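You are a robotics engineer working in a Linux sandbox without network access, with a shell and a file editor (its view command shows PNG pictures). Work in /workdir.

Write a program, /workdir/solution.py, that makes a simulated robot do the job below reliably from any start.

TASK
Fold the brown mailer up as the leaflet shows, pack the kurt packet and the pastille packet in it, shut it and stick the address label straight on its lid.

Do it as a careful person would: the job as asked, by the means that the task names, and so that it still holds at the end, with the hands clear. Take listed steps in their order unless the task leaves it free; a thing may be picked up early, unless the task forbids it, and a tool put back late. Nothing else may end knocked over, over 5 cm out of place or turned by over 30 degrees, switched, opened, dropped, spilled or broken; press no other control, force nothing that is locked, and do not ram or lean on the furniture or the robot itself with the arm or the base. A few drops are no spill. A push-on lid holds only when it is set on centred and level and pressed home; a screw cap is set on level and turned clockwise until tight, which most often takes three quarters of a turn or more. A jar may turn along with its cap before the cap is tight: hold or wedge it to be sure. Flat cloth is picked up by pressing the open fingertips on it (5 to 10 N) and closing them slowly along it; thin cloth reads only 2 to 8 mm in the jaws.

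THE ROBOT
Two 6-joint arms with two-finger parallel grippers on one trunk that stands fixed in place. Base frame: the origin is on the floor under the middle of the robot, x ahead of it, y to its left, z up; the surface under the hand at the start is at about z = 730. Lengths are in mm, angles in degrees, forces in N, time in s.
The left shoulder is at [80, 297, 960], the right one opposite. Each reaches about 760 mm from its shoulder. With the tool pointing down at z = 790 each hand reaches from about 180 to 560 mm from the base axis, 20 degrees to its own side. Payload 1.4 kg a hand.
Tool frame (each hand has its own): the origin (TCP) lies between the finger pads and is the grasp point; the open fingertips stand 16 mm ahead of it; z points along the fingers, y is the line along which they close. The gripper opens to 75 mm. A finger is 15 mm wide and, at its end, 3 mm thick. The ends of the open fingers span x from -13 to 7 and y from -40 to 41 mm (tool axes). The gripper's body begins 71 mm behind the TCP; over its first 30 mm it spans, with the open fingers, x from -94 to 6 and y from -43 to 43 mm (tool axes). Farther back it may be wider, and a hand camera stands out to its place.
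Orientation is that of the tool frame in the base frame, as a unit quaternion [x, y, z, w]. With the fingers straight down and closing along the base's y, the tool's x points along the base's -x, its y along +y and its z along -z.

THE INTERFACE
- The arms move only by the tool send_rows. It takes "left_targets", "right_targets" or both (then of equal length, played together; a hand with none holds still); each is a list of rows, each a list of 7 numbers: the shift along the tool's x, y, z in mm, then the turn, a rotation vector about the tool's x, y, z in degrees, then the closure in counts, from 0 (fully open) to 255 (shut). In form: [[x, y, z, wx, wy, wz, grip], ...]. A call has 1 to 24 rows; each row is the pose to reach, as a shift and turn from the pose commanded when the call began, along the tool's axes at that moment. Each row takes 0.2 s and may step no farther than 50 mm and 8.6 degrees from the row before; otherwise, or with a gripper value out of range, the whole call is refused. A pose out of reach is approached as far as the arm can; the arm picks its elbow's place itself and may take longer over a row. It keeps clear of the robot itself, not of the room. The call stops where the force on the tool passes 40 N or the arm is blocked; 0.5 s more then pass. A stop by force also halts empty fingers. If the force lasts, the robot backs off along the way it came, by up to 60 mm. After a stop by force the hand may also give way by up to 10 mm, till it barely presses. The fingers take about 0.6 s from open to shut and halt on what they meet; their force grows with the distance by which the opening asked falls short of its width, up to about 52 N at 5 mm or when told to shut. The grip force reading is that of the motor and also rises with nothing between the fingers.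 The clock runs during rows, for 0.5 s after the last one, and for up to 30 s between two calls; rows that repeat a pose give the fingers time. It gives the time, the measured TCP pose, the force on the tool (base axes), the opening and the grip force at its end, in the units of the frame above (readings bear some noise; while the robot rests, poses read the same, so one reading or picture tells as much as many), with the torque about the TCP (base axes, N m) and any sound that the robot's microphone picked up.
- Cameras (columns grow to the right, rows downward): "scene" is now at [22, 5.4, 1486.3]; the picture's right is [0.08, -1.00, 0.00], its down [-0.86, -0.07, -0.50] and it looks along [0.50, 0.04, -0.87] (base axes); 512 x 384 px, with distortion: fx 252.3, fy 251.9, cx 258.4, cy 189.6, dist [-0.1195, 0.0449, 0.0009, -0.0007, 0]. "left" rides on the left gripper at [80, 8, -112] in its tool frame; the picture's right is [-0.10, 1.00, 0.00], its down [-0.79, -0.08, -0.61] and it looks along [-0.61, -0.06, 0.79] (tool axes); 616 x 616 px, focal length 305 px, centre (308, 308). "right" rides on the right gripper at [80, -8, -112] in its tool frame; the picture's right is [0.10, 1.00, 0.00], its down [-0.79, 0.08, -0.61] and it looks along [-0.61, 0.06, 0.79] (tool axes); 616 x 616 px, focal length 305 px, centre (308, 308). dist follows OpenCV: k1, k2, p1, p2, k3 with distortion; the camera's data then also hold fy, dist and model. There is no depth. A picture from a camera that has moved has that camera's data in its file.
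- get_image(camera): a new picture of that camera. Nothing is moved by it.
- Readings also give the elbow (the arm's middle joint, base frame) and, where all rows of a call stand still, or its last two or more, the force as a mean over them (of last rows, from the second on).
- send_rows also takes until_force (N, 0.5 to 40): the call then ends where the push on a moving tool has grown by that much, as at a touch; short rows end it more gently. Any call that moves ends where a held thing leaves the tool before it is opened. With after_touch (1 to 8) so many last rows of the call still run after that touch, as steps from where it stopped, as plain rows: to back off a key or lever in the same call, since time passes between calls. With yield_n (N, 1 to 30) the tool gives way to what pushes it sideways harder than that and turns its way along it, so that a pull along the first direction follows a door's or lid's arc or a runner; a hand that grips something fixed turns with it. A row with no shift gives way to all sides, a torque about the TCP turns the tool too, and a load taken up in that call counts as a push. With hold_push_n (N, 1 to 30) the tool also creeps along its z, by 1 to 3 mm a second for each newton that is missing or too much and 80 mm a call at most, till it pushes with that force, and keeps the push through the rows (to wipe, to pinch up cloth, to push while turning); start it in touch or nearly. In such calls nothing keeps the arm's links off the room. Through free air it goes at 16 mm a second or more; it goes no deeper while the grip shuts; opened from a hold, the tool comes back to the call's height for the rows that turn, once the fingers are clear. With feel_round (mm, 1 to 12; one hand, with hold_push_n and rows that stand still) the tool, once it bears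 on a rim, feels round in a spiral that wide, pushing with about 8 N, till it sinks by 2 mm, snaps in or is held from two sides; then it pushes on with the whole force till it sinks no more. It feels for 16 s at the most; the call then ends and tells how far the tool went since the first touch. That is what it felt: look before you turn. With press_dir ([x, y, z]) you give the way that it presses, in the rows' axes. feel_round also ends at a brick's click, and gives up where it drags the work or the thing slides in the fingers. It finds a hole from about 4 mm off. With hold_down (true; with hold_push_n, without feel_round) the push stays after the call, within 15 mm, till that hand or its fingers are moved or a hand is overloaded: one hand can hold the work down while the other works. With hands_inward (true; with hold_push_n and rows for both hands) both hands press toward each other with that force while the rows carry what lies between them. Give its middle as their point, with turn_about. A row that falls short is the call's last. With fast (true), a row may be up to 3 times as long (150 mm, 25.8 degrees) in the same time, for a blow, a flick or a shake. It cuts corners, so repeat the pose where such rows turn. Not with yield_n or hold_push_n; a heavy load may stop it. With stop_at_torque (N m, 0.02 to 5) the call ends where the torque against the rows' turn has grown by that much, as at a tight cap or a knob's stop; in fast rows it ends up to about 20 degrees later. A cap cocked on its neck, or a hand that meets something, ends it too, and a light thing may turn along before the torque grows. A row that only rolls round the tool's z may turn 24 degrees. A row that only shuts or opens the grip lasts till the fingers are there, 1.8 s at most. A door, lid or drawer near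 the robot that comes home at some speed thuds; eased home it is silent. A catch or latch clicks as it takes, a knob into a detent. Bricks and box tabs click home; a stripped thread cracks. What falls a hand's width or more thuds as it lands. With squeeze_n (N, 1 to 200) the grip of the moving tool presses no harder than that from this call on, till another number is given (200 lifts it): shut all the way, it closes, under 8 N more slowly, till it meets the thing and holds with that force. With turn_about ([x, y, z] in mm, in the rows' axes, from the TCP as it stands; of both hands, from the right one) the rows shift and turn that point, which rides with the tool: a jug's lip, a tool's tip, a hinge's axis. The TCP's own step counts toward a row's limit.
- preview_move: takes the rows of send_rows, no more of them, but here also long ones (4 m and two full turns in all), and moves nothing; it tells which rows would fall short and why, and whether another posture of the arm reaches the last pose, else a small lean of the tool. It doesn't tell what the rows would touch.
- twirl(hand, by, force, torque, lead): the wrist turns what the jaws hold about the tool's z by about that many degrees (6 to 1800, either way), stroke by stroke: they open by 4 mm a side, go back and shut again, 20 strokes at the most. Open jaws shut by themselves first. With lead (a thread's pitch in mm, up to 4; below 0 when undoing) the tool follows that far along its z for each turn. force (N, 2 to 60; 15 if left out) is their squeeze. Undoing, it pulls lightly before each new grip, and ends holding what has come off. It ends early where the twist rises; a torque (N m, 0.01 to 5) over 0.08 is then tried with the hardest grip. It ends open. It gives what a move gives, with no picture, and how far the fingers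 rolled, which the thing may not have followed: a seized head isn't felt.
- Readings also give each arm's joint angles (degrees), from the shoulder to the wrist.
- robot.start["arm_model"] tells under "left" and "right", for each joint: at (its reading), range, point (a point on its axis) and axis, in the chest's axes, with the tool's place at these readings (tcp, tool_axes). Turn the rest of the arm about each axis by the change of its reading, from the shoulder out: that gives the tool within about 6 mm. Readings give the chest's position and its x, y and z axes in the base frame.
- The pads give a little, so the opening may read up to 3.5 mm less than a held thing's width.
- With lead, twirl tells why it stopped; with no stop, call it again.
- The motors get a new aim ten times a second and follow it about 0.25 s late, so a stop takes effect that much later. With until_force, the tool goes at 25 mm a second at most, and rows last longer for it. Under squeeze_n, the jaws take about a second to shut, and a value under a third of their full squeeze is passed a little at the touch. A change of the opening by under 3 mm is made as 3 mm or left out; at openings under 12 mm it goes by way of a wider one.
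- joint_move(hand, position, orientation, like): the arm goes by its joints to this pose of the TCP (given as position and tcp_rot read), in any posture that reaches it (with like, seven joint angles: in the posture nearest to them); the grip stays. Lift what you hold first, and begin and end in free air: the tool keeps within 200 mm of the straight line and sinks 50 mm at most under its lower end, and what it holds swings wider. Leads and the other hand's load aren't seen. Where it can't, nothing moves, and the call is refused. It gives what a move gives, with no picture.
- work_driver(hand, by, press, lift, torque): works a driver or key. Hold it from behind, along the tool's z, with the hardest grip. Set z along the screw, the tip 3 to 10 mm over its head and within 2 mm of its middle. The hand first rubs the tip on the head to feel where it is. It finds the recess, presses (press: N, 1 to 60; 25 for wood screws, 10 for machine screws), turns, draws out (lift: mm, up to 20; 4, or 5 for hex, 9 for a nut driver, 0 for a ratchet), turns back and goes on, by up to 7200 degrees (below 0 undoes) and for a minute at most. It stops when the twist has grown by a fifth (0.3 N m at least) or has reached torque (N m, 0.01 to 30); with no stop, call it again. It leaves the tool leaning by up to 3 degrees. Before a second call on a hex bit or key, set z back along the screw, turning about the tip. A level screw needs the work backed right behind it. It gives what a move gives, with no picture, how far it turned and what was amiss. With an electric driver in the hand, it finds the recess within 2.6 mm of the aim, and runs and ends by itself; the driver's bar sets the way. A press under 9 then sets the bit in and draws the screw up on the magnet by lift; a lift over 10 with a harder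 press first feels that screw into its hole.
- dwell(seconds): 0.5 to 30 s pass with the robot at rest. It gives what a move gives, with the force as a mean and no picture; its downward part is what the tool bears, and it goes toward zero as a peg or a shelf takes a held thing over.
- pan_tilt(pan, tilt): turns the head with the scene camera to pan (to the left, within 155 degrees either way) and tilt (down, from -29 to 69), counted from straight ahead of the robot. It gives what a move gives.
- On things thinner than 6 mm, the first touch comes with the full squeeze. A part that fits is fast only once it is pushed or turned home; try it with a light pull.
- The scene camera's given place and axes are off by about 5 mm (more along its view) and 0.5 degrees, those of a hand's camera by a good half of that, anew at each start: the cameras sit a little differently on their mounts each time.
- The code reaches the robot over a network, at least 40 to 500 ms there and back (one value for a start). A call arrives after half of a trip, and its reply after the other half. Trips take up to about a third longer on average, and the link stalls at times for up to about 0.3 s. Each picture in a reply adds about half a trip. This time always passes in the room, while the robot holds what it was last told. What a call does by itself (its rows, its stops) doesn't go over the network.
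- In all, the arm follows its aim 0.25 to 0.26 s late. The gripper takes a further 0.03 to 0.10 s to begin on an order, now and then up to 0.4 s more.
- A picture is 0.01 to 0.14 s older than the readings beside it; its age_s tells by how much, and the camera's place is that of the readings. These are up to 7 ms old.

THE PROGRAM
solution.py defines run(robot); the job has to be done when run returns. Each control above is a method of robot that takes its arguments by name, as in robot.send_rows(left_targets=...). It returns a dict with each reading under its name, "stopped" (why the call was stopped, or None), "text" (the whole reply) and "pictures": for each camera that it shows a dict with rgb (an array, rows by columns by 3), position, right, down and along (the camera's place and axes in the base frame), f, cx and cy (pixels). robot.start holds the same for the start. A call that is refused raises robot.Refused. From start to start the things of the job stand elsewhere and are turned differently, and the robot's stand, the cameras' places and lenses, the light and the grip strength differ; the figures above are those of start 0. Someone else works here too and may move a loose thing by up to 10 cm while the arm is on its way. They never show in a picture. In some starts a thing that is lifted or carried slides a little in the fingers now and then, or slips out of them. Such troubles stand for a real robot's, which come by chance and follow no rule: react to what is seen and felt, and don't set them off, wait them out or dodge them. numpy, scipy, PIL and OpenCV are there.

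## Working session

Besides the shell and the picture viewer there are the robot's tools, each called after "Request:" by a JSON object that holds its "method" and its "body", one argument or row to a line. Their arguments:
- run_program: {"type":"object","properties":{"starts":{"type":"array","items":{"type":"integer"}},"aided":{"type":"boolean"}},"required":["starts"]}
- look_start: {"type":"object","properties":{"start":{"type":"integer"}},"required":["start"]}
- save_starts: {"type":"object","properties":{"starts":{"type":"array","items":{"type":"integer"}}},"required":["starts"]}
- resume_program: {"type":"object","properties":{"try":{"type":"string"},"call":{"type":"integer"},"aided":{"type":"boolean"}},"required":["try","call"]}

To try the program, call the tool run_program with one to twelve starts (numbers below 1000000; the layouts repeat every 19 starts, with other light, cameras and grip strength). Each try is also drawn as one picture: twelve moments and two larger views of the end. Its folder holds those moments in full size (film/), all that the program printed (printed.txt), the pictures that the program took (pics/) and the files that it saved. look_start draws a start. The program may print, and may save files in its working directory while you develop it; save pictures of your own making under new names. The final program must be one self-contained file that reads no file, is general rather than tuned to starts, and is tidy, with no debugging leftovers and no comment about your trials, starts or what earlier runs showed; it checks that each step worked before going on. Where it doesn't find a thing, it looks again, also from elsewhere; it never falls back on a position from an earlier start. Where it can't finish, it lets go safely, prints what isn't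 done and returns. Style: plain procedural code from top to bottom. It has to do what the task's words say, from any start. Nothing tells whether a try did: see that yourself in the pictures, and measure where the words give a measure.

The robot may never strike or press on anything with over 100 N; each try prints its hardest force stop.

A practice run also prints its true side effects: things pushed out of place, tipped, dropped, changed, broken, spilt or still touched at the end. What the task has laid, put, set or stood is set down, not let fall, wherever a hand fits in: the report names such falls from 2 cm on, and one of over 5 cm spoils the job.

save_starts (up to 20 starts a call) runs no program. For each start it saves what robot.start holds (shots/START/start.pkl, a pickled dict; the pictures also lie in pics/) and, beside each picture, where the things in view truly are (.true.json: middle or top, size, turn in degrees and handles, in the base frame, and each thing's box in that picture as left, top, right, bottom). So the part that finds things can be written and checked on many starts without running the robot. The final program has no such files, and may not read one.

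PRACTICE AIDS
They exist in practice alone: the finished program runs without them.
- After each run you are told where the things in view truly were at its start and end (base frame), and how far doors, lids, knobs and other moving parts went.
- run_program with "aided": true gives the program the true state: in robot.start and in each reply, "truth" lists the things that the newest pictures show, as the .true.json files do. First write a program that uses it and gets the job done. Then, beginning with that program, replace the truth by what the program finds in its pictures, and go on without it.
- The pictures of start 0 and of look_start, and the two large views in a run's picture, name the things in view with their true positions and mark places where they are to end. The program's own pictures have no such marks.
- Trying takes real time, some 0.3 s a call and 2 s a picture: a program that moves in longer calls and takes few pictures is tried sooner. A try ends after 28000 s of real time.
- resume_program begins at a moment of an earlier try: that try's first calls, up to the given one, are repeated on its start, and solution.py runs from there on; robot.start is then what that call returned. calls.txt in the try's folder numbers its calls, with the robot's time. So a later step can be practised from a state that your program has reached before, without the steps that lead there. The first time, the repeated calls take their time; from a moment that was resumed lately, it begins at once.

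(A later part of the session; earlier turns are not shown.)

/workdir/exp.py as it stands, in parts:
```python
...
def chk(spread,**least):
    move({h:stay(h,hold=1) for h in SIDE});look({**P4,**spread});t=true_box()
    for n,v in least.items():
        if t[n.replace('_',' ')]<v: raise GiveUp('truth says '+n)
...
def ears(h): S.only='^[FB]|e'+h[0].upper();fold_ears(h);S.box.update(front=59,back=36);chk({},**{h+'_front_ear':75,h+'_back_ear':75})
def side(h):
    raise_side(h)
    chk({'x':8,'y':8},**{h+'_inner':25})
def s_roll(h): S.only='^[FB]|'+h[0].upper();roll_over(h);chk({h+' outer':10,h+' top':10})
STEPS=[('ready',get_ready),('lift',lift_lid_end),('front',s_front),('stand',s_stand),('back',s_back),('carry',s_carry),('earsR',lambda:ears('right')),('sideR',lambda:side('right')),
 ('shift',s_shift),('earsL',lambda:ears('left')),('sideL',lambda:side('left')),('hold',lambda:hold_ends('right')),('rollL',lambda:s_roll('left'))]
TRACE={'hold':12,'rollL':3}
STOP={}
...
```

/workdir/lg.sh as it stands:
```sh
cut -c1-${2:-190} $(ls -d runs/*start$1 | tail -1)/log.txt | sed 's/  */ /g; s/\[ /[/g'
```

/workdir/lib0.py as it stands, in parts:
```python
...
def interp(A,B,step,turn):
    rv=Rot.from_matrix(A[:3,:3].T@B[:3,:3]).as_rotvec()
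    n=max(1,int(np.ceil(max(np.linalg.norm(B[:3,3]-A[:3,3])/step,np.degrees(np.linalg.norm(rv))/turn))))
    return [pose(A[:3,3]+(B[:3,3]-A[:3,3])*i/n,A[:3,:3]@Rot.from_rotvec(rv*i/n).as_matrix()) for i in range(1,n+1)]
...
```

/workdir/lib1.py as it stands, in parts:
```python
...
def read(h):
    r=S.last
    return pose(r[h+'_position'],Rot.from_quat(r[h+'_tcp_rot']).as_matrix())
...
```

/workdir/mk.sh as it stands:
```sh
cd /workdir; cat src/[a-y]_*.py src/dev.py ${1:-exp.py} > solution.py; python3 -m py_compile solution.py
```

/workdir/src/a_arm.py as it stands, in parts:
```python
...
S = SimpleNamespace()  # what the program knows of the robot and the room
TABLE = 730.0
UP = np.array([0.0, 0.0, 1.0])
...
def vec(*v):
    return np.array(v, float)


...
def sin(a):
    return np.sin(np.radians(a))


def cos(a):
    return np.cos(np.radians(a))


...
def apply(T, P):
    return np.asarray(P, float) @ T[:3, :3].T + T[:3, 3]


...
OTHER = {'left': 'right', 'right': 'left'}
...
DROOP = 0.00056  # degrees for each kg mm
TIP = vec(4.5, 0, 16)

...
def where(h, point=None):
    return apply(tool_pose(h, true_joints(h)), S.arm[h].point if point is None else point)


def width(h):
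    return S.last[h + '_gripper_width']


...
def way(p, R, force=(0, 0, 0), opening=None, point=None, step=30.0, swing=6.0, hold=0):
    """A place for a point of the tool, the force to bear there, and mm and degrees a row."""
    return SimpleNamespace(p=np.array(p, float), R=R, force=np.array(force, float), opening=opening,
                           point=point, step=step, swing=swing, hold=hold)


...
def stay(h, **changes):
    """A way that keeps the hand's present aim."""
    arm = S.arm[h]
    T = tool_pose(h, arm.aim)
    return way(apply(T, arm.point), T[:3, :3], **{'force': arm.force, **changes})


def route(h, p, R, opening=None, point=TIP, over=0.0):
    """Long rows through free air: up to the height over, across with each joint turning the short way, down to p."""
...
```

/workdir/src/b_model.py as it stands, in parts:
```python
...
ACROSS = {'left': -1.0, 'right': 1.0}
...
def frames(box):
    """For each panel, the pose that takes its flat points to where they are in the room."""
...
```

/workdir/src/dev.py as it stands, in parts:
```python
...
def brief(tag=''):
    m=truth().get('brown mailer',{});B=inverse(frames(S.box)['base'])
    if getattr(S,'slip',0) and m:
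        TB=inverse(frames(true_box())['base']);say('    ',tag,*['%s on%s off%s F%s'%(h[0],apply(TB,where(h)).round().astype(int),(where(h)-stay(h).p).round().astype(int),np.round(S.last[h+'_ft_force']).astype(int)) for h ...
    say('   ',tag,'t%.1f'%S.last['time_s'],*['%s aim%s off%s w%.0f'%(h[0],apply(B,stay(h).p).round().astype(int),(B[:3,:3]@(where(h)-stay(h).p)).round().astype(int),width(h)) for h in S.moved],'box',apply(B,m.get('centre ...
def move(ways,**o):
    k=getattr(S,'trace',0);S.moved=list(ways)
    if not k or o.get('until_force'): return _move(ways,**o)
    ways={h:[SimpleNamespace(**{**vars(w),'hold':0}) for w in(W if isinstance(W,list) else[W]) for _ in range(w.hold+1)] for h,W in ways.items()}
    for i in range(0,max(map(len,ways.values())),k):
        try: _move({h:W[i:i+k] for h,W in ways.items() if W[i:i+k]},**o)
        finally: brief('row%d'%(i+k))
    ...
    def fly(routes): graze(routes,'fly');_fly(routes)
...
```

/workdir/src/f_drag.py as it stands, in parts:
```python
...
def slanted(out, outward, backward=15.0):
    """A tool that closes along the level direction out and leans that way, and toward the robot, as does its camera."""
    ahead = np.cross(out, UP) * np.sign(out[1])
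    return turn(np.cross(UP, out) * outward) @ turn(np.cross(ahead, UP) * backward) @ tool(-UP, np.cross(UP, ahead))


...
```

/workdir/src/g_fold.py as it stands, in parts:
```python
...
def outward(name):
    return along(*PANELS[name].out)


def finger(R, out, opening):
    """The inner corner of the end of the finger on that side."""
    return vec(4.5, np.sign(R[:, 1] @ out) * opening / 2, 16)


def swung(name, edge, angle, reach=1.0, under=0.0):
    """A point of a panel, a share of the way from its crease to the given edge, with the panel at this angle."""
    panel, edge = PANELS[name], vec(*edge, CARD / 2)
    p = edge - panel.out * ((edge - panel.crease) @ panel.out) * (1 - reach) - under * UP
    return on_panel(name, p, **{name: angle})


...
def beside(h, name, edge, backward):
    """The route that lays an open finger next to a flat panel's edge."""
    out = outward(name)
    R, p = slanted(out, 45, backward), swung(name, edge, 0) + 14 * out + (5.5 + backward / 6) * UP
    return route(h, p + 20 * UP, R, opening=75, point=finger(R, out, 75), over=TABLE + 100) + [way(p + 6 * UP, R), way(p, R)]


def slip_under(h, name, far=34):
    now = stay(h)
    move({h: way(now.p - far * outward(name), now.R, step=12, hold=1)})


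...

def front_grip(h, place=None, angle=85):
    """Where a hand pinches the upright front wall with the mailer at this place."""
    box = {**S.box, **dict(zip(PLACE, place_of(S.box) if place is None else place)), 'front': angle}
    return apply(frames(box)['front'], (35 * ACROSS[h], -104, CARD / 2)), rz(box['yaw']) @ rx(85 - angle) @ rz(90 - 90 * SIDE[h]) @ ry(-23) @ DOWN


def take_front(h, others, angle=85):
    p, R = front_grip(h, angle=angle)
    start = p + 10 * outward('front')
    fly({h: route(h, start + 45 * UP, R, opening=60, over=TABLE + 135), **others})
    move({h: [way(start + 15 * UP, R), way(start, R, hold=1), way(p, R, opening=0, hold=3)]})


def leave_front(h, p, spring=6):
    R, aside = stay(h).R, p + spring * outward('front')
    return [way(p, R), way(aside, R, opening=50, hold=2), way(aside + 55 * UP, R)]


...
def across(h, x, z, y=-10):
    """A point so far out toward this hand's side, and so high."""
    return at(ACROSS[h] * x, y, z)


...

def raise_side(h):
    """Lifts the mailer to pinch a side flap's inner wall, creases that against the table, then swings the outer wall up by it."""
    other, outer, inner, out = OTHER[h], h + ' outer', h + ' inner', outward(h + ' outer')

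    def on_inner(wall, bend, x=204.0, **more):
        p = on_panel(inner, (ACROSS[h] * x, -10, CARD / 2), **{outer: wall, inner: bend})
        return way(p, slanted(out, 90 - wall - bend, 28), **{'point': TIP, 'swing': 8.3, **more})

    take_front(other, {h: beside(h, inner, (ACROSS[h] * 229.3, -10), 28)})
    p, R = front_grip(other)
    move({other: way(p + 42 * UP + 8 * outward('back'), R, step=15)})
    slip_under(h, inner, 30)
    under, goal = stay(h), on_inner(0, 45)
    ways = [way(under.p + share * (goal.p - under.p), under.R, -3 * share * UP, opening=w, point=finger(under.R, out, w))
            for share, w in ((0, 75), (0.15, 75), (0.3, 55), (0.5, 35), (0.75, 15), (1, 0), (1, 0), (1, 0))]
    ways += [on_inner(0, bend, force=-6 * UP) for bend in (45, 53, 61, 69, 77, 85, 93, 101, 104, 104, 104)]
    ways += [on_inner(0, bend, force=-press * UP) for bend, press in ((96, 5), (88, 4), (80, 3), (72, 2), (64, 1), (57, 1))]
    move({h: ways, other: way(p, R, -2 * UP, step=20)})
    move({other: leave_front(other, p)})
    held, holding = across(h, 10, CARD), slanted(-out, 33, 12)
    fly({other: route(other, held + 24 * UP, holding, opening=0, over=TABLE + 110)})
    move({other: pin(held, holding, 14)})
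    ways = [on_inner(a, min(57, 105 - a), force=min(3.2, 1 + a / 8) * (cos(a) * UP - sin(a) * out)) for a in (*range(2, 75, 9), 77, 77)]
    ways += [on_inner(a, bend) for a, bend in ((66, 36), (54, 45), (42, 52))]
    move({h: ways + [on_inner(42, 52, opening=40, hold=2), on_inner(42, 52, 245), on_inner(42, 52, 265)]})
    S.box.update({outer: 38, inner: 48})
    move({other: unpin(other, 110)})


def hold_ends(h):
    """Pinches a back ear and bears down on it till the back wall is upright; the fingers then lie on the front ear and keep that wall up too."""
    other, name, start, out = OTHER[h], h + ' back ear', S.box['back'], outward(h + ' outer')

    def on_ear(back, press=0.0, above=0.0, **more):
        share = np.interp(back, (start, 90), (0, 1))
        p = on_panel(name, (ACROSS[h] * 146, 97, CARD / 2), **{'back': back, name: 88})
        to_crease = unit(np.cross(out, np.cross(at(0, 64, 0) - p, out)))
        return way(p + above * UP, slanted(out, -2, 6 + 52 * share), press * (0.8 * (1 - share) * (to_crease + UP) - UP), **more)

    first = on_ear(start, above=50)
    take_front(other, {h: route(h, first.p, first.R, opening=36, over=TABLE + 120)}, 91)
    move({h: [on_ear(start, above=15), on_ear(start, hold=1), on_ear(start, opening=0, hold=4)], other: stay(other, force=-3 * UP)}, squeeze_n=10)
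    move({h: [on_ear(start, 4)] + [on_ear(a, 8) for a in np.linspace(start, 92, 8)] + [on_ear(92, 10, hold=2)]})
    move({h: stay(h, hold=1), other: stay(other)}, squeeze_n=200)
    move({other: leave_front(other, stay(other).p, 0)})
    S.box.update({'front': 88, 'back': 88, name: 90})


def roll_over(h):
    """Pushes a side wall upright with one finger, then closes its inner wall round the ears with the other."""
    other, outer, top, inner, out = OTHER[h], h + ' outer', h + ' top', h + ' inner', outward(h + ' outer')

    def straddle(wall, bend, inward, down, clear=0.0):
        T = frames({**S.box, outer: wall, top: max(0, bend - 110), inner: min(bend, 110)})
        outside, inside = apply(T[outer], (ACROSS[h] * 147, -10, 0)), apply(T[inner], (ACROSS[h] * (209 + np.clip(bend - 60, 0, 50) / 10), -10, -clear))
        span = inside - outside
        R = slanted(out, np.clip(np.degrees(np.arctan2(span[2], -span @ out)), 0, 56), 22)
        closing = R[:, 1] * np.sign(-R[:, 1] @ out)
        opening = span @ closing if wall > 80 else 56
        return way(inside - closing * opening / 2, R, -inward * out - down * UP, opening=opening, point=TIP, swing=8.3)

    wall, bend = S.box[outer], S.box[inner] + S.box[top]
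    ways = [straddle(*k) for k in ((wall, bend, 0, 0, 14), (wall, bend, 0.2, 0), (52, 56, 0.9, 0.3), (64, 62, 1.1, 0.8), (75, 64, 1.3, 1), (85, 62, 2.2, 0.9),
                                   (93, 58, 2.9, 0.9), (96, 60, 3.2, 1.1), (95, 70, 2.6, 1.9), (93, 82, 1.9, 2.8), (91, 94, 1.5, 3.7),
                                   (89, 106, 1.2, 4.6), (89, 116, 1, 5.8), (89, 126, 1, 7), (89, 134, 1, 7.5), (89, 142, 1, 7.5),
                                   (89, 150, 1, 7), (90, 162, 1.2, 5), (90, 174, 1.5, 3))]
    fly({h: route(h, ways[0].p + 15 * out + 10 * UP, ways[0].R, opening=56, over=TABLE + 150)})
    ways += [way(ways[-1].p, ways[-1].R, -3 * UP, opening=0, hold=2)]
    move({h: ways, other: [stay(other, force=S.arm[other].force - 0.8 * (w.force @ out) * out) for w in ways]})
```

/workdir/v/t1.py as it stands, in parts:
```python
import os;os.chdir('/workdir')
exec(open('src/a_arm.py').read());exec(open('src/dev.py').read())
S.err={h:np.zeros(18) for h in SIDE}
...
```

```bash
cd /workdir; for s in 41 56 29; do echo == $s; sh lg.sh $s 170 | sed 's/aim//g; s/ row[0-9]*//' | grep -avE "^ LOOK|shares|places|stroke|park|CHECK" | sed 's/ r \[97 12 33\]//' | tail -32; done
```

```text
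== 41
found anew [441.9 -25.7 11.9]
 {}
 overrun 4.0
 {tuck1, B12, lid7}
 felt 57.0
 felt 64.0
 {F69, B11, lid5}
 {F68, B33, lid7}
 {F68, B46, lid6}
 {}
 {beR86, F53, feR86, B31, lid6}
 {iR46, tR2, F69, feR86, oR37, B38, beR86, lid6}
 {iR46, tR2, feR86, oR36, beR86}
 {beL86, F54, feL87, B32, feR86, beR86, oR36}
 {iL46, F69, tL2, feL87, feR86, B37, oL38, beL86, beR85, oR35, lid6}
 t281.5 l [-35 -63 41] off[5 8 6] w2 box [11 6 5] -1 F91 beR85 feL87 feR87 iL46 iR46 oL36 oR34 tL2 tR2
 t286.3 r [97 61 62] off[4 -1 -1] w3 l [-35 -63 41] off[4 6 1] w3 box [9 5 2] 0 B39 F92 beR93 feL88 feR88 iR46 oL36 oR34 tL2 tR2
 t290.5 off[6 2 8] w4 box [9 5 1] 0 B87 F92 beL86 beR90 feL88 feR88 iR46 oL36 oR34 tR2
 t291.6 off[6 2 8] w3 l [-35 -63 41] off[4 6 1] w3 box [8 5 1] -1 B87 F92 beL86 beR90 feL88 feR89 iR46 oL36 oR34 tR2
 TEXT 293.4 ['left hand out of reach, approached as far as the arm can: 5 (row 5: the arm would meet the other arm; short by 41.0 mm and 2.0 degrees)']
 t293.4 l [-35 -63 41] off[1 2 1] w50 box [8 5 1] -1 B87 F92 beL86 beR90 feL88 feR89 iR46 oL36 oR34 tR2
GAVE UP short
== 56
 {}
 overrun 3.0
 {tuck1, B10, lid9}
 felt 61.0
 {F67, B9, lid7}
 {F67, B34, lid10}
 {tuck-1, F67, B48}
 {}
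 {beR86, F52, feR86, B33}
 {iR46, tR3, F68, feR86, oR37, beR86, B39}
 {iR46, tR3, oR36, feR86, beR86}
 {beL86, F52, feL86, B33, feR86, beR86, oR36}
 {iL45, F68, tL4, feL86, feR86, B40, oL37, beL86, beR86, oR35, iR46}
 t285.3 l [-35 -63 41] off[5 6 7] w2 box [9 -3 4] 0 F92 beR86 feL88 iL45 iR46 lid-1 oL36 oR35 tL4 tR3
 t290.1 r [97 61 62] off[3 1 1] w2 l [-35 -63 41] off[2 4 3] w3 box [6 -4 1] 0 B41 F92 beR92 feL88 feR88 iR46 oL36 oR35 tL4 tR3
 t294.4 off[5 0 8] w4 box [6 -4 1] 0 B91 F92 beL87 beR90 feL88 feR88 iR46 oL35 oR35 tR3
 t295.4 off[6 0 7] w3 l [-35 -63 41] off[3 5 3] w3 box [6 -4 1] 0 B91 F92 beL87 beR90 feL88 feR88 iR46 oL35 oR35 tR3
 t297.6 l [-35 -63 96] off[6 9 7] w50 box [6 -3 1] 0 B91 F92 beR90 feL88 feR89 iR46 oR35 tR3
 {beR90, oR35, feR89, tR3, iR46, F92, feL88, B91}
 t302.2 l [-146 -10 73] off[3 -7 -1] w56 off[5 0 7] w2 box [6 -3 1] 0 beL88 feL88 iL51 oL51 tL5
 t303.6 l [-87 -10 72] off[4 -3 5] w56 off[3 0 7] w2 box [6 -3 1] 0 beL89 feL90 iL52 oL85 tL5
 t305.0 l [-74 -10 67] off[2 -1 2] w56 off[2 0 8] w2 box [6 -3 1] 0 beL90 feL90 iL66 oL90 tL8
 t306.6 l [-78 -10 56] off[5 -1 -1] w46 off[2 0 7] w2 box [6 -3 1] 0 beL90 feL90 iL93 oL90 tL14
 t308.1 l [-81 -10 41] off[3 -5 -11] w39 off[2 0 7] w2 box [6 -3 1] 0 F92 beL90 feL90 iL128 oL90 tL16
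 t309.3 l [-88 -10 26] off[4 -6 -2] w24 off[2 0 7] w2 box [6 -3 1] 0 F92 beL90 feL90 iL136 oL90 tL23
 t311.1 l [-93 -10 22] off[1 -5 -1] w8 off[2 0 7] w2 box [6 -3 1] 0 beL90 feL90 iL125 oL91 tL54
 t311.9 l [-93 -10 22] off[1 -5 -1] w8 off[2 0 7] w2 box [6 -3 1] 0 beL90 feL90 iL123 oL90 tL56
 t312.9 l [-93 -10 22] off[0 -6 -2] w8 off[2 0 7] w2 box [6 -3 1] 0 beL90 feL90 iL122 oL90 tL57
 {feL90, iL122, oL90, beR92, tL57, oR35, feR92, tR3, iR46, F91, B91}
== 29
 {}
 overrun 3.0
 {tuck1, B11, lid8}
beyond reach left [442.5 401.9 860. ] [-29.5 59. 52.4 89.1 48.2 -42.5]
beyond reach left [442.5 401.9 860. ] [-29.5 59. 52.4 89.1 48.2 -42.5]
 felt 63.0
 {F67, B10, feR-1, feL-1, lid6}
 {F67, B34, feR-1, lid8, feL-1}
 {tuck-1, F67, B48, feR-1, feL-1, lid-1}
 {feR-1, feL-1}
 {beR86, F51, feR86, B33, feL-1}
 TEXT 213.8 ['stopped in 5 (left hand): the force on the tool passed its limit at 40 N (the readings are from after the stop); the commanded pose is now the measured
GAVE UP an arm met something
```

```bash
cd /workdir; sh lg.sh 29 250 | tail -12; tail -8 runs/051_start29/calls.txt; tail -3 runs/051_start56/calls.txt; grep -a CHECK runs/051_start56/log.txt | tr '\n' ' '; cat runs/051_start29/printed.txt | head; python3 - <<'E'
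import cv2,glob,numpy as np
f=sorted(glob.glob('/workdir/runs/051_start29/film/*.png'))[-1];g=sorted(glob.glob('/workdir/runs/051_start56/film/*.png'))[-1]
cv2.imwrite('/tmp/a.jpg',np.hstack([cv2.resize(cv2.imread(x)[:,100:540],None,fx=1.5,fy=1.5) for x in (f,g)]))
E
```

```text
 {F67, B34, feR-1, lid8, feL-1}
 LOOK 7 t161 share 0.96 x 404±0.3(405) y 88±0.1(89) yaw -6±0.1(-7) back 47±0.5(48) lid 0±0.9(-1) tuck -1±0.9(-1)
CHECKPOINT back 161.1
 {tuck-1, F67, B48, feR-1, feL-1, lid-1}
 LOOK 8 t180 share 0.94 x 434±0.1(436) y 163±0.1(162) yaw -90±0.0(-90) back 42±0.2(42)
CHECKPOINT carry 180.2
 {feR-1, feL-1}
 LOOK 9 t203 share 0.73 x 440±0.2(436) y 163±0.2(162) yaw -90±0.0(-90)
CHECKPOINT earsR 202.9
 {beR86, F51, feR86, B33, feL-1}
 TEXT 213.8 ['stopped in row 5 (left hand): the force on the tool passed its limit at 40 N (the readings are from after the stop); the commanded pose is now the measured one']
GAVE UP an arm met something
109 203.2 s get_image
110 203.5 s get_image
111 203.9 s get_image
112 207.2 s send_rows
113 209.3 s send_rows
114 210.7 s send_rows
115 212.2 s send_rows
116 213.8 s send_rows
179 313.0 s get_image
180 313.1 s get_image
181 313.3 s get_image
CHECKPOINT ready 71.7 CHECKPOINT lift 95.4 CHECKPOINT front 116.5 CHECKPOINT stand 132.0 CHECKPOINT back 144.8 CHECKPOINT carry 162.2 CHECKPOINT earsR 183.5 CHECKPOINT sideR 214.6 CHECKPOINT shift 227.6 CHECKPOINT earsL 248.7 CHECKPOINT sideL 279.9 CHECKPOINT hold 297.6 CHECKPOINT rollL 312.9 
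```

View /tmp/a.jpg

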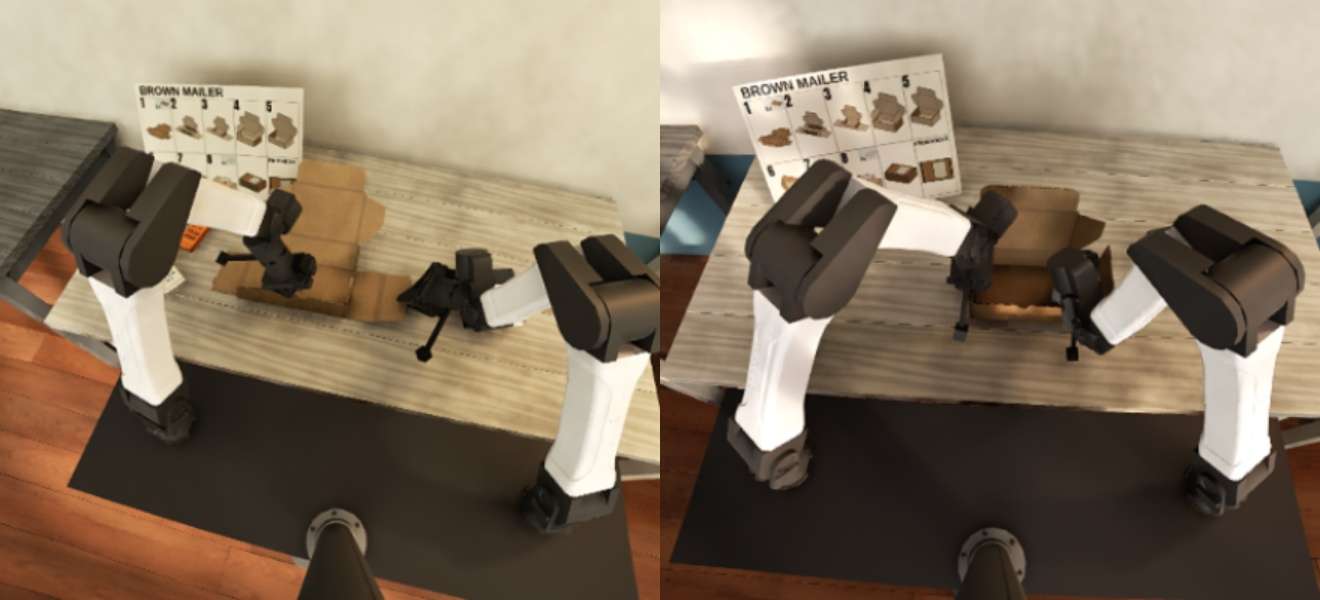

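```bash
cd /workdir; python3 - <<'E'
s=open('src/g_fold.py').read()
s=s.replace("move({h: ways, other: way(p, R, -2 * UP, step=20)})","move({h: ways, other: [way(p + z * UP, R) for z in (24, 12, 6, 3, 0)] + [way(p, R, -2 * UP)]})")
s=s.replace("def front_grip(h, place=None, angle=85):","def front_grip(h, place=None, angle=85, x=35):").replace("(35 * ACROSS[h], -104","(x * ACROSS[h], -104")
s=s.replace("def take_front(h, others, angle=85):\n    p, R = front_grip(h, angle=angle)","def take_front(h, others, **grip):\n    p, R = front_grip(h, **grip)")
s=s.replace("over=TABLE + 120)}, 91)","over=TABLE + 120)}, angle=90, x=50)").replace("way(aside + 55 * UP, R)]","way(aside - 60 * R[:, 2], R)]")
s+='''

def lock_tabs(h):
    """Lays the gripper's palm on the rolled wall between the fingers and presses its tabs home."""
    out = outward(h + ' outer')
    R, ridge = slanted(out, 0, 52), across(h, 94, 66, -42)
    move({h: [stay(h, force=-1.5 * out, opening=14, hold=1), way(ridge + 18 * UP, R, -1.5 * out, point=PALM), way(ridge + 4 * UP, R, -1.5 * out, step=5)]
          + [way(ridge, R, -1.5 * out - press * UP) for press in (3, 7, 11, 15, 15)]})
    move({h: stay(h, opening=0, hold=4)}, squeeze_n=8)
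    move({h: way(ridge, R, -1.5 * out - 22 * UP, hold=2)})
    move({h: stay(h, opening=16, hold=2)}, squeeze_n=200)
    move({h: [way(ridge, R, -press * UP) for press in (12, 4, 0)] + [way(ridge + 10 * UP, R, opening=30, hold=1)]})
'''
open('src/g_fold.py','w').write(s)
a=open('src/a_arm.py').read().replace("TIP = vec(4.5, 0, 16)","TIP, PALM = vec(4.5, 0, 16), vec(6, 0, -71)");open('src/a_arm.py','w').write(a)
e=open('exp.py').read()
e=e.replace("('rollL',lambda:s_roll('left'))]","('rollL',lambda:s_roll('left')),('lockL',lambda:s_lock('left'))]").replace("STEPS=[","def s_lock(h): S.only='^[FB]|'+h[0].upper();lock_tabs(h);chk({})\nSTEPS=[").replace("'rollL':3","'rollL':3,'lockL':3")
open('exp.py','w').write(e)
E
sh mk.sh; N=30 python3 v/mock.py 56 312.9 | uniq | cut -c1-150
```

```text
GRAZE ---- done lockL 326.7
mock ok: 14 s, 10 calls, 3 pictures
```

Request:
{"method": "resume_program", "body": {
  "try": "runs/051_start56",
  "call": 178,
  "aided": true
}}

```text
start 56: the program ran to its end; ended at 328 s after 13 calls; force stops 0; side effects: kp box right front ear is still touched; kp box right back ear is still touched; kp box left inner is still touched; kp box left roll is still touched; picture: runs/052_start56/film.png
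truly, at the start (base frame, mm): brown mailer middle [443.0, 67.0, 731.0], turned -123.0 degrees; kurt packet middle [291.0, 396.0, 740.0], turned -94.0 degrees; brown mailer inside top [446.0, 65.0, 733.0], turned -123.0 degrees; pastille packet middle [337.0, 253.0, 739.0], turned 94.0 degrees; address label middle [480.0, -373.0, 805.0], turned -71.0 degrees; brown mailer right front ear middle [296.0, 15.0, 731.0], turned to -0.0 degrees (shut 90.0, open 0.0); brown mailer right inner wall middle [333.0, -99.0, 731.0], turned to 0.0 degrees (shut 90.0, open 0.0); brown mailer right wall top middle [352.0, -71.0, 731.0], turned to 0.0 degrees (shut 90.0, open 0.0); brown mailer right outer wall middle [371.0, -42.0, 731.0], turned to 0.0 degrees (shut 90.0, open 0.0); brown mailer front wall middle [363.0, 119.0, 731.0], turned to 0.0 degrees (shut 90.0, open 0.0); brown mailer right back ear middle [453.0, -88.0, 731.0], turned to 0.0 degrees (shut 90.0, open 0.0); brown mailer left front ear middle [432.0, 222.0, 731.0], turned to -0.0 degrees (shut 90.0, open 0.0); brown mailer back wall middle [522.0, 14.0, 731.0], turned to -0.0 degrees (shut 90.0, open 0.0); brown mailer left outer wall middle [514.0, 175.0, 731.0], turned to 0.0 degrees (shut 90.0, open 0.0); brown mailer left wall top middle [533.0, 204.0, 731.0], turned to 0.0 degrees (shut 90.0, open 0.0); brown mailer right lid wing middle [541.0, -130.0, 731.0], turned to 0.0 degrees (shut 90.0, open 0.0)
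truly, at the end (base frame, mm): brown mailer middle [432.0, -34.0, 731.0], turned -91.0 degrees; brown mailer inside top [436.0, -34.0, 733.0], turned -91.0 degrees; brown mailer left inner wall middle [432.0, 50.0, 770.0], turned to 109.9 degrees (shut 90.0, open 0.0); brown mailer left outer wall middle [433.0, 65.0, 763.0], turned to 89.0 degrees (shut 90.0, open 0.0); brown mailer left front ear middle [398.0, 61.0, 761.0], turned to 89.6 degrees (shut 90.0, open 0.0); brown mailer right back ear middle [465.0, -128.0, 761.0], turned to 92.1 degrees (shut 90.0, open 0.0); brown mailer left wall top middle [433.0, 63.0, 797.0], turned to 51.2 degrees (shut 90.0, open 0.0); brown mailer right outer wall middle [430.0, -158.0, 750.0], turned to 34.8 degrees (shut 90.0, open 0.0); brown mailer right front ear middle [396.0, -128.0, 761.0], turned to 91.8 degrees (shut 90.0, open 0.0); brown mailer right wall top middle [430.0, -187.0, 770.0], turned to 3.4 degrees (shut 90.0, open 0.0); brown mailer right inner wall middle [430.0, -193.0, 803.0], turned to 45.9 degrees (shut 90.0, open 0.0); brown mailer right lid wing middle [493.0, -145.0, 858.0], turned to 0.2 degrees (shut 90.0, open 0.0); brown mailer front wall middle [368.0, -33.0, 763.0], turned to 91.4 degrees (shut 90.0, open 0.0); brown mailer back wall middle [495.0, -35.0, 763.0], turned to 91.0 degrees (shut 90.0, open 0.0); brown mailer left lid wing middle [495.0, 76.0, 858.0], turned to 0.2 degrees (shut 90.0, open 0.0); brown mailer lid middle [494.0, -35.0, 857.0], turned to -0.2 degrees (shut 90.0, open 0.0)
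truly, parts that move: brown mailer right front ear turns from 90 (shut) to 0 (open) degrees: -0 at the start, -1 to 92.1 on the way, 91.8 at the end; brown mailer right inner wall turns from 90 (shut) to 0 (open) degrees: 0 at the start, 0 to 74.2 on the way, 45.9 at the end; brown mailer right wall top turns from 90 (shut) to 0 (open) degrees: 0 at the start, 0 to 5.7 on the way, 3.4 at the end; brown mailer right outer wall turns from 90 (shut) to 0 (open) degrees: 0 at the start, -0.1 to 37.2 on the way, 34.8 at the end; brown mailer front wall turns from 90 (shut) to 0 (open) degrees: 0 at the start, 0 to 92.1 on the way, 91.4 at the end; brown mailer right back ear turns from 90 (shut) to 0 (open) degrees: 0 at the start, 0 to 92.4 on the way, 92.1 at the end; brown mailer left front ear turns from 90 (shut) to 0 (open) degrees: -0 at the start, -1 to 90.5 on the way, 89.6 at the end; brown mailer back wall turns from 90 (shut) to 0 (open) degrees: -0 at the start, -0.1 to 91.3 on the way, 91 at the end
```

```bash
cd /workdir; sh lg.sh 56 200 | sed 's/aim//g; s/ row[0-9]*//' | tail -32
```

```text
RESTORED /workdir/ck/56_312.9.pkl 312.9
 t315.6 l [-94 -42 84] off[-5 -14 -8] w14 box [-3 4 1] -2 beL90 feL90 iL123 oL90 tL51
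 t317.2 l [-94 -42 66] off[-3 -9 7] w15 box [-3 5 1] -2 beL90 feL90 iL124 oL90 tL52
 t318.4 l [-94 -42 66] off[-3 -8 7] w15 box [-3 5 1] -2 beL90 feL90 iL123 oL90 tL53
 t320.4 l [-94 -42 66] off[-3 -8 7] w10 box [-3 6 1] -2 beL90 feL90 iL122 oL90 tL58
 t321.4 l [-94 -42 66] off[-4 -7 7] w10 box [-3 6 1] -2 beL90 feL90 iL121 oL90 tL58
 t322.6 l [-94 -42 66] off[-5 -9 4] w10 box [-3 6 1] -2 beL90 feL90 iL121 oL90 tL58
 t324.2 l [-94 -42 66] off[-3 -8 3] w15 box [-3 6 1] -2 beL90 feL90 iL116 oL90 tL59
 t325.4 l [-94 -42 66] off[-3 -8 5] w15 box [-3 6 1] -3 beL90 feL90 iL116 oL90 tL59
 t326.9 l [-94 -42 76] off[-1 -7 -2] w30 box [-3 7 1] -3 beL90 feL90 iL110 oL89 tL51
 t327.9 l [-94 -42 76] off[-1 -7 -2] w30 r [88 14 33] off[4 2 7] w2 box [-3 7 1] -3 beL90 feL90 iL110 oL89 tL51
 LOOK 15 t328 share 0.53 x 429±0.3(432) y -38±0.2(-34) yaw -90±0.2(-91)
CHECKPOINT lockL 327.9
 {iL110, oL89, feL90, beR92, tL51, oR35, feR92, tR3, iR46, F91, B91}
```

```bash
cd /workdir; python3 - <<'E'
d=open('src/dev.py').read()
d=d.replace("""'%s aim%s off%s w%.0f'%(h[0],apply(B,stay(h).p).round().astype(int),(B[:3,:3]@(where(h)-stay(h).p)).round().astype(int),width(h))""","""'%s aim%s off%s w%.0f'%(h[0],apply(B,stay(h).p).round().astype(int),(B[:3,:3]@(where(h)-stay(h).p)).round().astype(int),width(h))+(' f%s'%(B[:3,:3]@S.last[h+'_ft_force']).round().astype(int) if getattr(S,'forces',0) else '')""")
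open('src/dev.py','w').write(d)
s=open('src/g_fold.py').read()
a=s.index("    move({h: [stay(h, force=-1.5 * out, opening=14");
s=s[:a]+'''    move({h: [stay(h, force=-1.5 * out, opening=14, hold=1), way(ridge + 22 * UP, R, -1.5 * out, point=PALM), way(ridge + 8 * UP, R, -1.5 * out, step=5)]
          + [way(ridge, R, -1.5 * out - press * UP) for press in (3, 8, 13)]})
    move({h: stay(h, opening=0, hold=3)}, squeeze_n=5)
    for press in (20, 25, 29, 33):
        move({h: way(ridge, R, -press * (UP + 0.25 * out), hold=2)})
    move({h: stay(h, opening=14, hold=2)}, squeeze_n=200)
    move({h: way(ridge, R, -33 * UP, hold=2)})
    move({h: stay(h, opening=0, hold=2)})
    move({h: [way(ridge, R, -press * UP) for press in (20, 12, 4, 0)] + [way(ridge + 10 * UP, R, opening=30, hold=1)]})
'''
open('src/g_fold.py','w').write(s)
e=open('exp.py').read()
e=e.replace("def s_lock(h): S.only='^[FB]|'+h[0].upper();","def s_lock(h): S.forces=1;S.only='^[oit]'+h[0].upper();").replace("'lockL':3","'lockL':6")
open('exp.py','w').write(e)
E
sh mk.sh; N=30 python3 v/mock.py 56 312.9 | uniq | cut -c1-150
```

```text
GRAZE ---- done lockL 331.1
mock ok: 19 s, 12 calls, 3 pictures
```

Request:
{"method": "resume_program", "body": {
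  "try": "runs/051_start56",
  "call": 178,
  "aided": true
}}

```text
start 56: the program ran to its end; ended at 326 s after 5 calls; force stops 1, the hardest at 44 N; side effects: kp box right front ear is still touched; kp box right back ear is still touched; kp box left side is still touched; kp box left inner is still touched; kp box front is still touched; kp box left roll is still touched; picture: runs/053_start56/film.png
truly, at the start (base frame, mm): brown mailer middle [443.0, 67.0, 731.0], turned -123.0 degrees; kurt packet middle [291.0, 396.0, 740.0], turned -94.0 degrees; brown mailer inside top [446.0, 65.0, 733.0], turned -123.0 degrees; pastille packet middle [337.0, 253.0, 739.0], turned 94.0 degrees; address label middle [480.0, -373.0, 805.0], turned -71.0 degrees; brown mailer right front ear middle [296.0, 15.0, 731.0], turned to -0.0 degrees (shut 90.0, open 0.0); brown mailer right inner wall middle [333.0, -99.0, 731.0], turned to 0.0 degrees (shut 90.0, open 0.0); brown mailer right wall top middle [352.0, -71.0, 731.0], turned to 0.0 degrees (shut 90.0, open 0.0); brown mailer right outer wall middle [371.0, -42.0, 731.0], turned to 0.0 degrees (shut 90.0, open 0.0); brown mailer front wall middle [363.0, 119.0, 731.0], turned to 0.0 degrees (shut 90.0, open 0.0); brown mailer right back ear middle [453.0, -88.0, 731.0], turned to 0.0 degrees (shut 90.0, open 0.0); brown mailer left front ear middle [432.0, 222.0, 731.0], turned to -0.0 degrees (shut 90.0, open 0.0); brown mailer back wall middle [522.0, 14.0, 731.0], turned to -0.0 degrees (shut 90.0, open 0.0); brown mailer left outer wall middle [514.0, 175.0, 731.0], turned to 0.0 degrees (shut 90.0, open 0.0); brown mailer left wall top middle [533.0, 204.0, 731.0], turned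 to 0.0 degrees (shut 90.0, open 0.0); brown mailer right lid wing middle [541.0, -130.0, 731.0], turned to 0.0 degrees (shut 90.0, open 0.0)
truly, at the end (base frame, mm): brown mailer middle [432.0, -35.0, 731.0], turned -91.0 degrees; brown mailer inside top [436.0, -35.0, 733.0], turned -91.0 degrees; brown mailer left outer wall middle [433.0, 63.0, 763.0], turned to 90.5 degrees (shut 90.0, open 0.0); brown mailer left inner wall middle [433.0, 57.0, 767.0], turned to 121.7 degrees (shut 90.0, open 0.0); brown mailer left front ear middle [398.0, 61.0, 761.0], turned to 90.0 degrees (shut 90.0, open 0.0); brown mailer right back ear middle [465.0, -129.0, 761.0], turned to 92.1 degrees (shut 90.0, open 0.0); brown mailer left wall top middle [433.0, 60.0, 796.0], turned to 57.7 degrees (shut 90.0, open 0.0); brown mailer right outer wall middle [430.0, -159.0, 750.0], turned to 34.8 degrees (shut 90.0, open 0.0); brown mailer right front ear middle [396.0, -128.0, 761.0], turned to 91.8 degrees (shut 90.0, open 0.0); brown mailer right wall top middle [430.0, -187.0, 770.0], turned to 3.4 degrees (shut 90.0, open 0.0); brown mailer right inner wall middle [430.0, -193.0, 803.0], turned to 45.9 degrees (shut 90.0, open 0.0); brown mailer right lid wing middle [492.0, -146.0, 858.0], turned to 0.2 degrees (shut 90.0, open 0.0); brown mailer back wall middle [495.0, -35.0, 763.0], turned to 91.0 degrees (shut 90.0, open 0.0); brown mailer front wall middle [369.0, -34.0, 763.0], turned to 91.4 degrees (shut 90.0, open 0.0); brown mailer left lid wing middle [495.0, 75.0, 858.0], turned to 0.2 degrees (shut 90.0, open 0.0); brown mailer lid middle [494.0, -35.0, 857.0], turned to -0.2 degrees (shut 90.0, open 0.0)
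truly, parts that move: brown mailer right front ear turns from 90 (shut) to 0 (open) degrees: -0 at the start, -0 to 92 on the way, 91.8 at the end; brown mailer right inner wall turns from 90 (shut) to 0 (open) degrees: 0 at the start, 0 to 45.9 on the way, 45.9 at the end; brown mailer right wall top turns from 90 (shut) to 0 (open) degrees: 0 at the start, 0 to 3.4 on the way, 3.4 at the end; brown mailer right outer wall turns from 90 (shut) to 0 (open) degrees: 0 at the start, 0 to 34.8 on the way, 34.8 at the end; brown mailer front wall turns from 90 (shut) to 0 (open) degrees: 0 at the start, 0 to 91.5 on the way, 91.4 at the end; brown mailer right back ear turns from 90 (shut) to 0 (open) degrees: 0 at the start, 0 to 92.3 on the way, 92.1 at the end; brown mailer left front ear turns from 90 (shut) to 0 (open) degrees: -0 at the start, -0 to 90.3 on the way, 90 at the end; brown mailer back wall turns from 90 (shut) to 0 (open) degrees: -0 at the start, -0 to 91.1 on the way, 91 at the end
```

```bash
cd /workdir; sh lg.sh 56 250 | sed 's/aim//g; s/ row[0-9]*//' | tail -32
```

```text
RESTORED /workdir/ck/56_312.9.pkl 312.9
 t316.1 l [-94 -42 66] off[-3 -8 7] w15 f[-5 -9 23] box [-3 6 1] -3 iL124 oL90 tL52
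 t317.1 l [-94 -42 66] off[-3 -7 7] w15 f[-6 -9 26] box [-3 6 1] -3 iL124 oL90 tL52
 t323.3 l [-94 -42 66] off[-2 -7 7] w14 f[-5 -9 27] box [-3 6 1] -3 iL122 oL90 tL54
 t324.7 l [-94 -42 66] off[-2 -9 3] w13 f[-8 -9 32] box [-3 6 1] -3 iL121 oL90 tL56
 TEXT 326.0 ['stopped in 3 (left hand): the force on the tool passed its limit at 44 N (the readings are from after the stop); the commanded pose is now the measured one']
 t326.0 l [-97 -51 72] off[0 0 0] w10 f[-4 -3 6] box [-2 7 1] -3 iL122 oL90 tL58
GAVE UP an arm met something
```

```bash
cd /workdir; cp src/g_fold.py v/g_fold_innerfirst.py; python3 - <<'E'
s=open('src/g_fold.py').read()
a=s.index('def raise_side');b=s.index('def hold_ends')
s=s[:a]+'''def raise_side(h):
    """Lifts the mailer by its front wall to get a finger under a side flap, sets it down and bends the flap upright."""
    other, outer, edge, out = OTHER[h], h + ' outer', (ACROSS[h] * 229.3, -10), outward(h + ' outer')
    take_front(other, {h: beside(h, outer, edge, 28)})
    p, R = front_grip(other)
    move({other: way(p + 42 * UP + 8 * outward('back'), R, step=15)})
    slip_under(h, outer, 28)
    under = stay(h)
    ways = [way(under.p, under.R, opening=w, point=finger(under.R, out, w)) for w in (68, 61, 54, 47, 40, 40, 40, 40)]
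    for a, push in ((14, 1), (22, 1.7), *((a, 2) for a in range(32, 93, 10)), (98, 2), (98, 2), (85, 1), (70, 0.3), (55, 0), (40, 0), (28, 0)):
        ways.append(way(swung(outer, edge, a, 0.83, 1.5), under.R, push * (cos(a) * UP - sin(a) * out)))
    move({h: ways + [way(ways[-1].p + 50 * out + 15 * UP, under.R), way(ways[-1].p + 60 * out + 80 * UP, under.R)],
          other: [way(p + z * UP, R) for z in (24, 12, 6, 3, 0)] + [way(p, R, -press * UP) for press in (2, 5, 8)]})
    move({other: [way(p, R, -3 * UP)] + leave_front(other, p)})
    S.box.update({outer: 44, 'front': 68})


'''+s[b:]
a=s.index('def roll_over')
s=s[:a]+'''def roll_over(h):
    """Pushes a side flap upright and over the ears with one finger, backs its wall with the other and pinches it shut."""
    other, outer, top, inner, out = OTHER[h], h + ' outer', h + ' top', h + ' inner', outward(h + ' outer')

    def straddle(wall, bend, inward, down, clear=0.0):
        first = min(0.75 * bend, 90)
        T = frames({**S.box, outer: wall, top: first, inner: bend - first})
        outside = apply(T[outer], (ACROSS[h] * 147, -10, -np.interp(bend, (60, 105), (9, 0))))
        inside = apply(T[inner], (ACROSS[h] * np.interp(bend, (50, 110), (203, 210)), -10, -clear))
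        span = inside - outside
        R = slanted(out, np.clip(np.degrees(np.arctan2(span[2], -span @ out)), 0, 56) if wall > 80 else 56, 22)
        closing = R[:, 1] * np.sign(-R[:, 1] @ out)
        opening = span @ closing if bend > 40 else np.interp(wall, (50, 88), (30, 62))
        return way(inside - closing * opening / 2, R, -inward * out - down * UP, opening=opening, point=TIP, swing=8.3)

    ways = [straddle(*k) for k in ((30, 0, 0, 0, 8), (44, 0, 0.1, -0.1), (58, 0, 0.6, -0.4), (72, 2, 1.1, -0.4), (84, 4, 1.6, -0.2), (91, 8, 2.6, 0.3),
                                   (92, 20, 3.8, 1.4), (92, 32, 4.3, 2.6), (92, 44, 4, 3.6), (92, 56, 3.3, 4.1), (92, 68, 2.6, 4.1), (91, 80, 2, 4),
                                   (91, 92, 1.7, 4), (90, 104, 1.4, 4.5), (90, 116, 1.2, 5.8), (90, 126, 1, 7), (90, 134, 1, 7.5),
                                   (90, 142, 1, 7.5), (90, 150, 1, 7), (90, 162, 1.2, 5), (90, 174, 1.5, 3))]
    fly({h: route(h, ways[0].p + 45 * out + 10 * UP, ways[0].R, opening=30, over=TABLE + 150)})
    ways += [way(ways[-1].p, ways[-1].R, -3 * UP, opening=0, hold=2)]
    move({h: ways, other: [stay(other, force=S.arm[other].force - 0.8 * (w.force @ out) * out) for w in ways]})
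    move({h: [stay(h, force=(0, 0, 0), opening=24, hold=2), way(ways[-1].p - 70 * ways[-1].R[:, 2], ways[-1].R)]})
    S.box.update({outer: 90, top: 90, inner: 90})
'''
open('src/g_fold.py','w').write(s)
e=open('exp.py').read()
e=e.replace(",('lockL',lambda:s_lock('left'))","").replace("**{h+'_inner':25}","**{h+'_outer':25}").replace("'hold':12,'rollL':3,'lockL':6","'sideR':8,'rollL':3")
e=e.replace("def side(h):\n","def side(h):\n    S.only='^[FB]|'+h[0].upper()\n").replace("roll_over(h);chk({h+' outer':10,h+' top':10})","roll_over(h);chk({})")
open('exp.py','w').write(e)
d=open('src/dev.py').read().replace("width(h))+(' f%s'","width(h))+(' f%s'").replace("for h in S.moved],'box'","for h in S.moved[:1]],'box'");open('src/dev.py','w').write(d)
E
sh mk.sh; N=30 python3 v/mock.py 56 183.5 | uniq | cut -c1-150;  N=30 python3 v/mock.py 29 202.9 | uniq | cut -c1-150
```

```text
GRAZE ---- done sideR 203.1
GRAZE ---- done shift 216.4
GRAZE ---- done earsL 237.8
GRAZE ---- done sideL 256.5
GRAZE ---- done hold 271.7
  GRAZE move t277 left 2 row 2 ball 6 left inner
  GRAZE move t278 left -5 row 1 ball 6 left inner
GRAZE ---- done rollL 290.7
mock ok: 108 s, 50 calls, 15 pictures
GRAZE ---- done sideR 222.7
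GRAZE ---- done shift 236.4
GRAZE ---- done earsL 258.2
GRAZE ---- done sideL 277.1
beyond reach right [481.2 -41.5 850. ] [30.2 73.9 12.6 88.7 92.6 24.9]
beyond reach right [490.7 -44.3 850. ] [29.5 74.2 12.6 89.2 94.2 30.4]
beyond reach right [490.7 -44.3 842.1] [29.5 75.  12.6 88.4 94.2 30.4]
beyond reach right [481.2 -41.5 850. ] [30.2 73.9 12.6 88.7 92.6 24.9]
beyond reach right [490.7 -44.3 850. ] [29.5 74.2 12.6 89.2 94.2 30.4]
beyond reach right [490.7 -44.3 842.1] [29.5 75.  12.6 88.4 94.2 30.4]
beyond reach right [481.2 -41.5 850. ] [30.2 73.9 12.6 88.7 92.6 24.9]
beyond reach right [490.7 -44.3 850. ] [29.5 74.2 12.6 89.2 94.2 30.4]
beyond reach right [490.7 -44.3 842.1] [29.5 75.  12.6 88.4 94.2 30.4]
beyond reach right [490.7 -44.3 807.1] [29.5 72.4 21.7 81.9 94.2 30.4]
GRAZE ---- done hold 292.5
  GRAZE move t298 left 2 row 2 ball 6 left inner
  GRAZE move t299 left -5 row 1 ball 6 left inner
GRAZE ---- done rollL 311.7
mock ok: 109 s, 50 calls, 15 pictures
```

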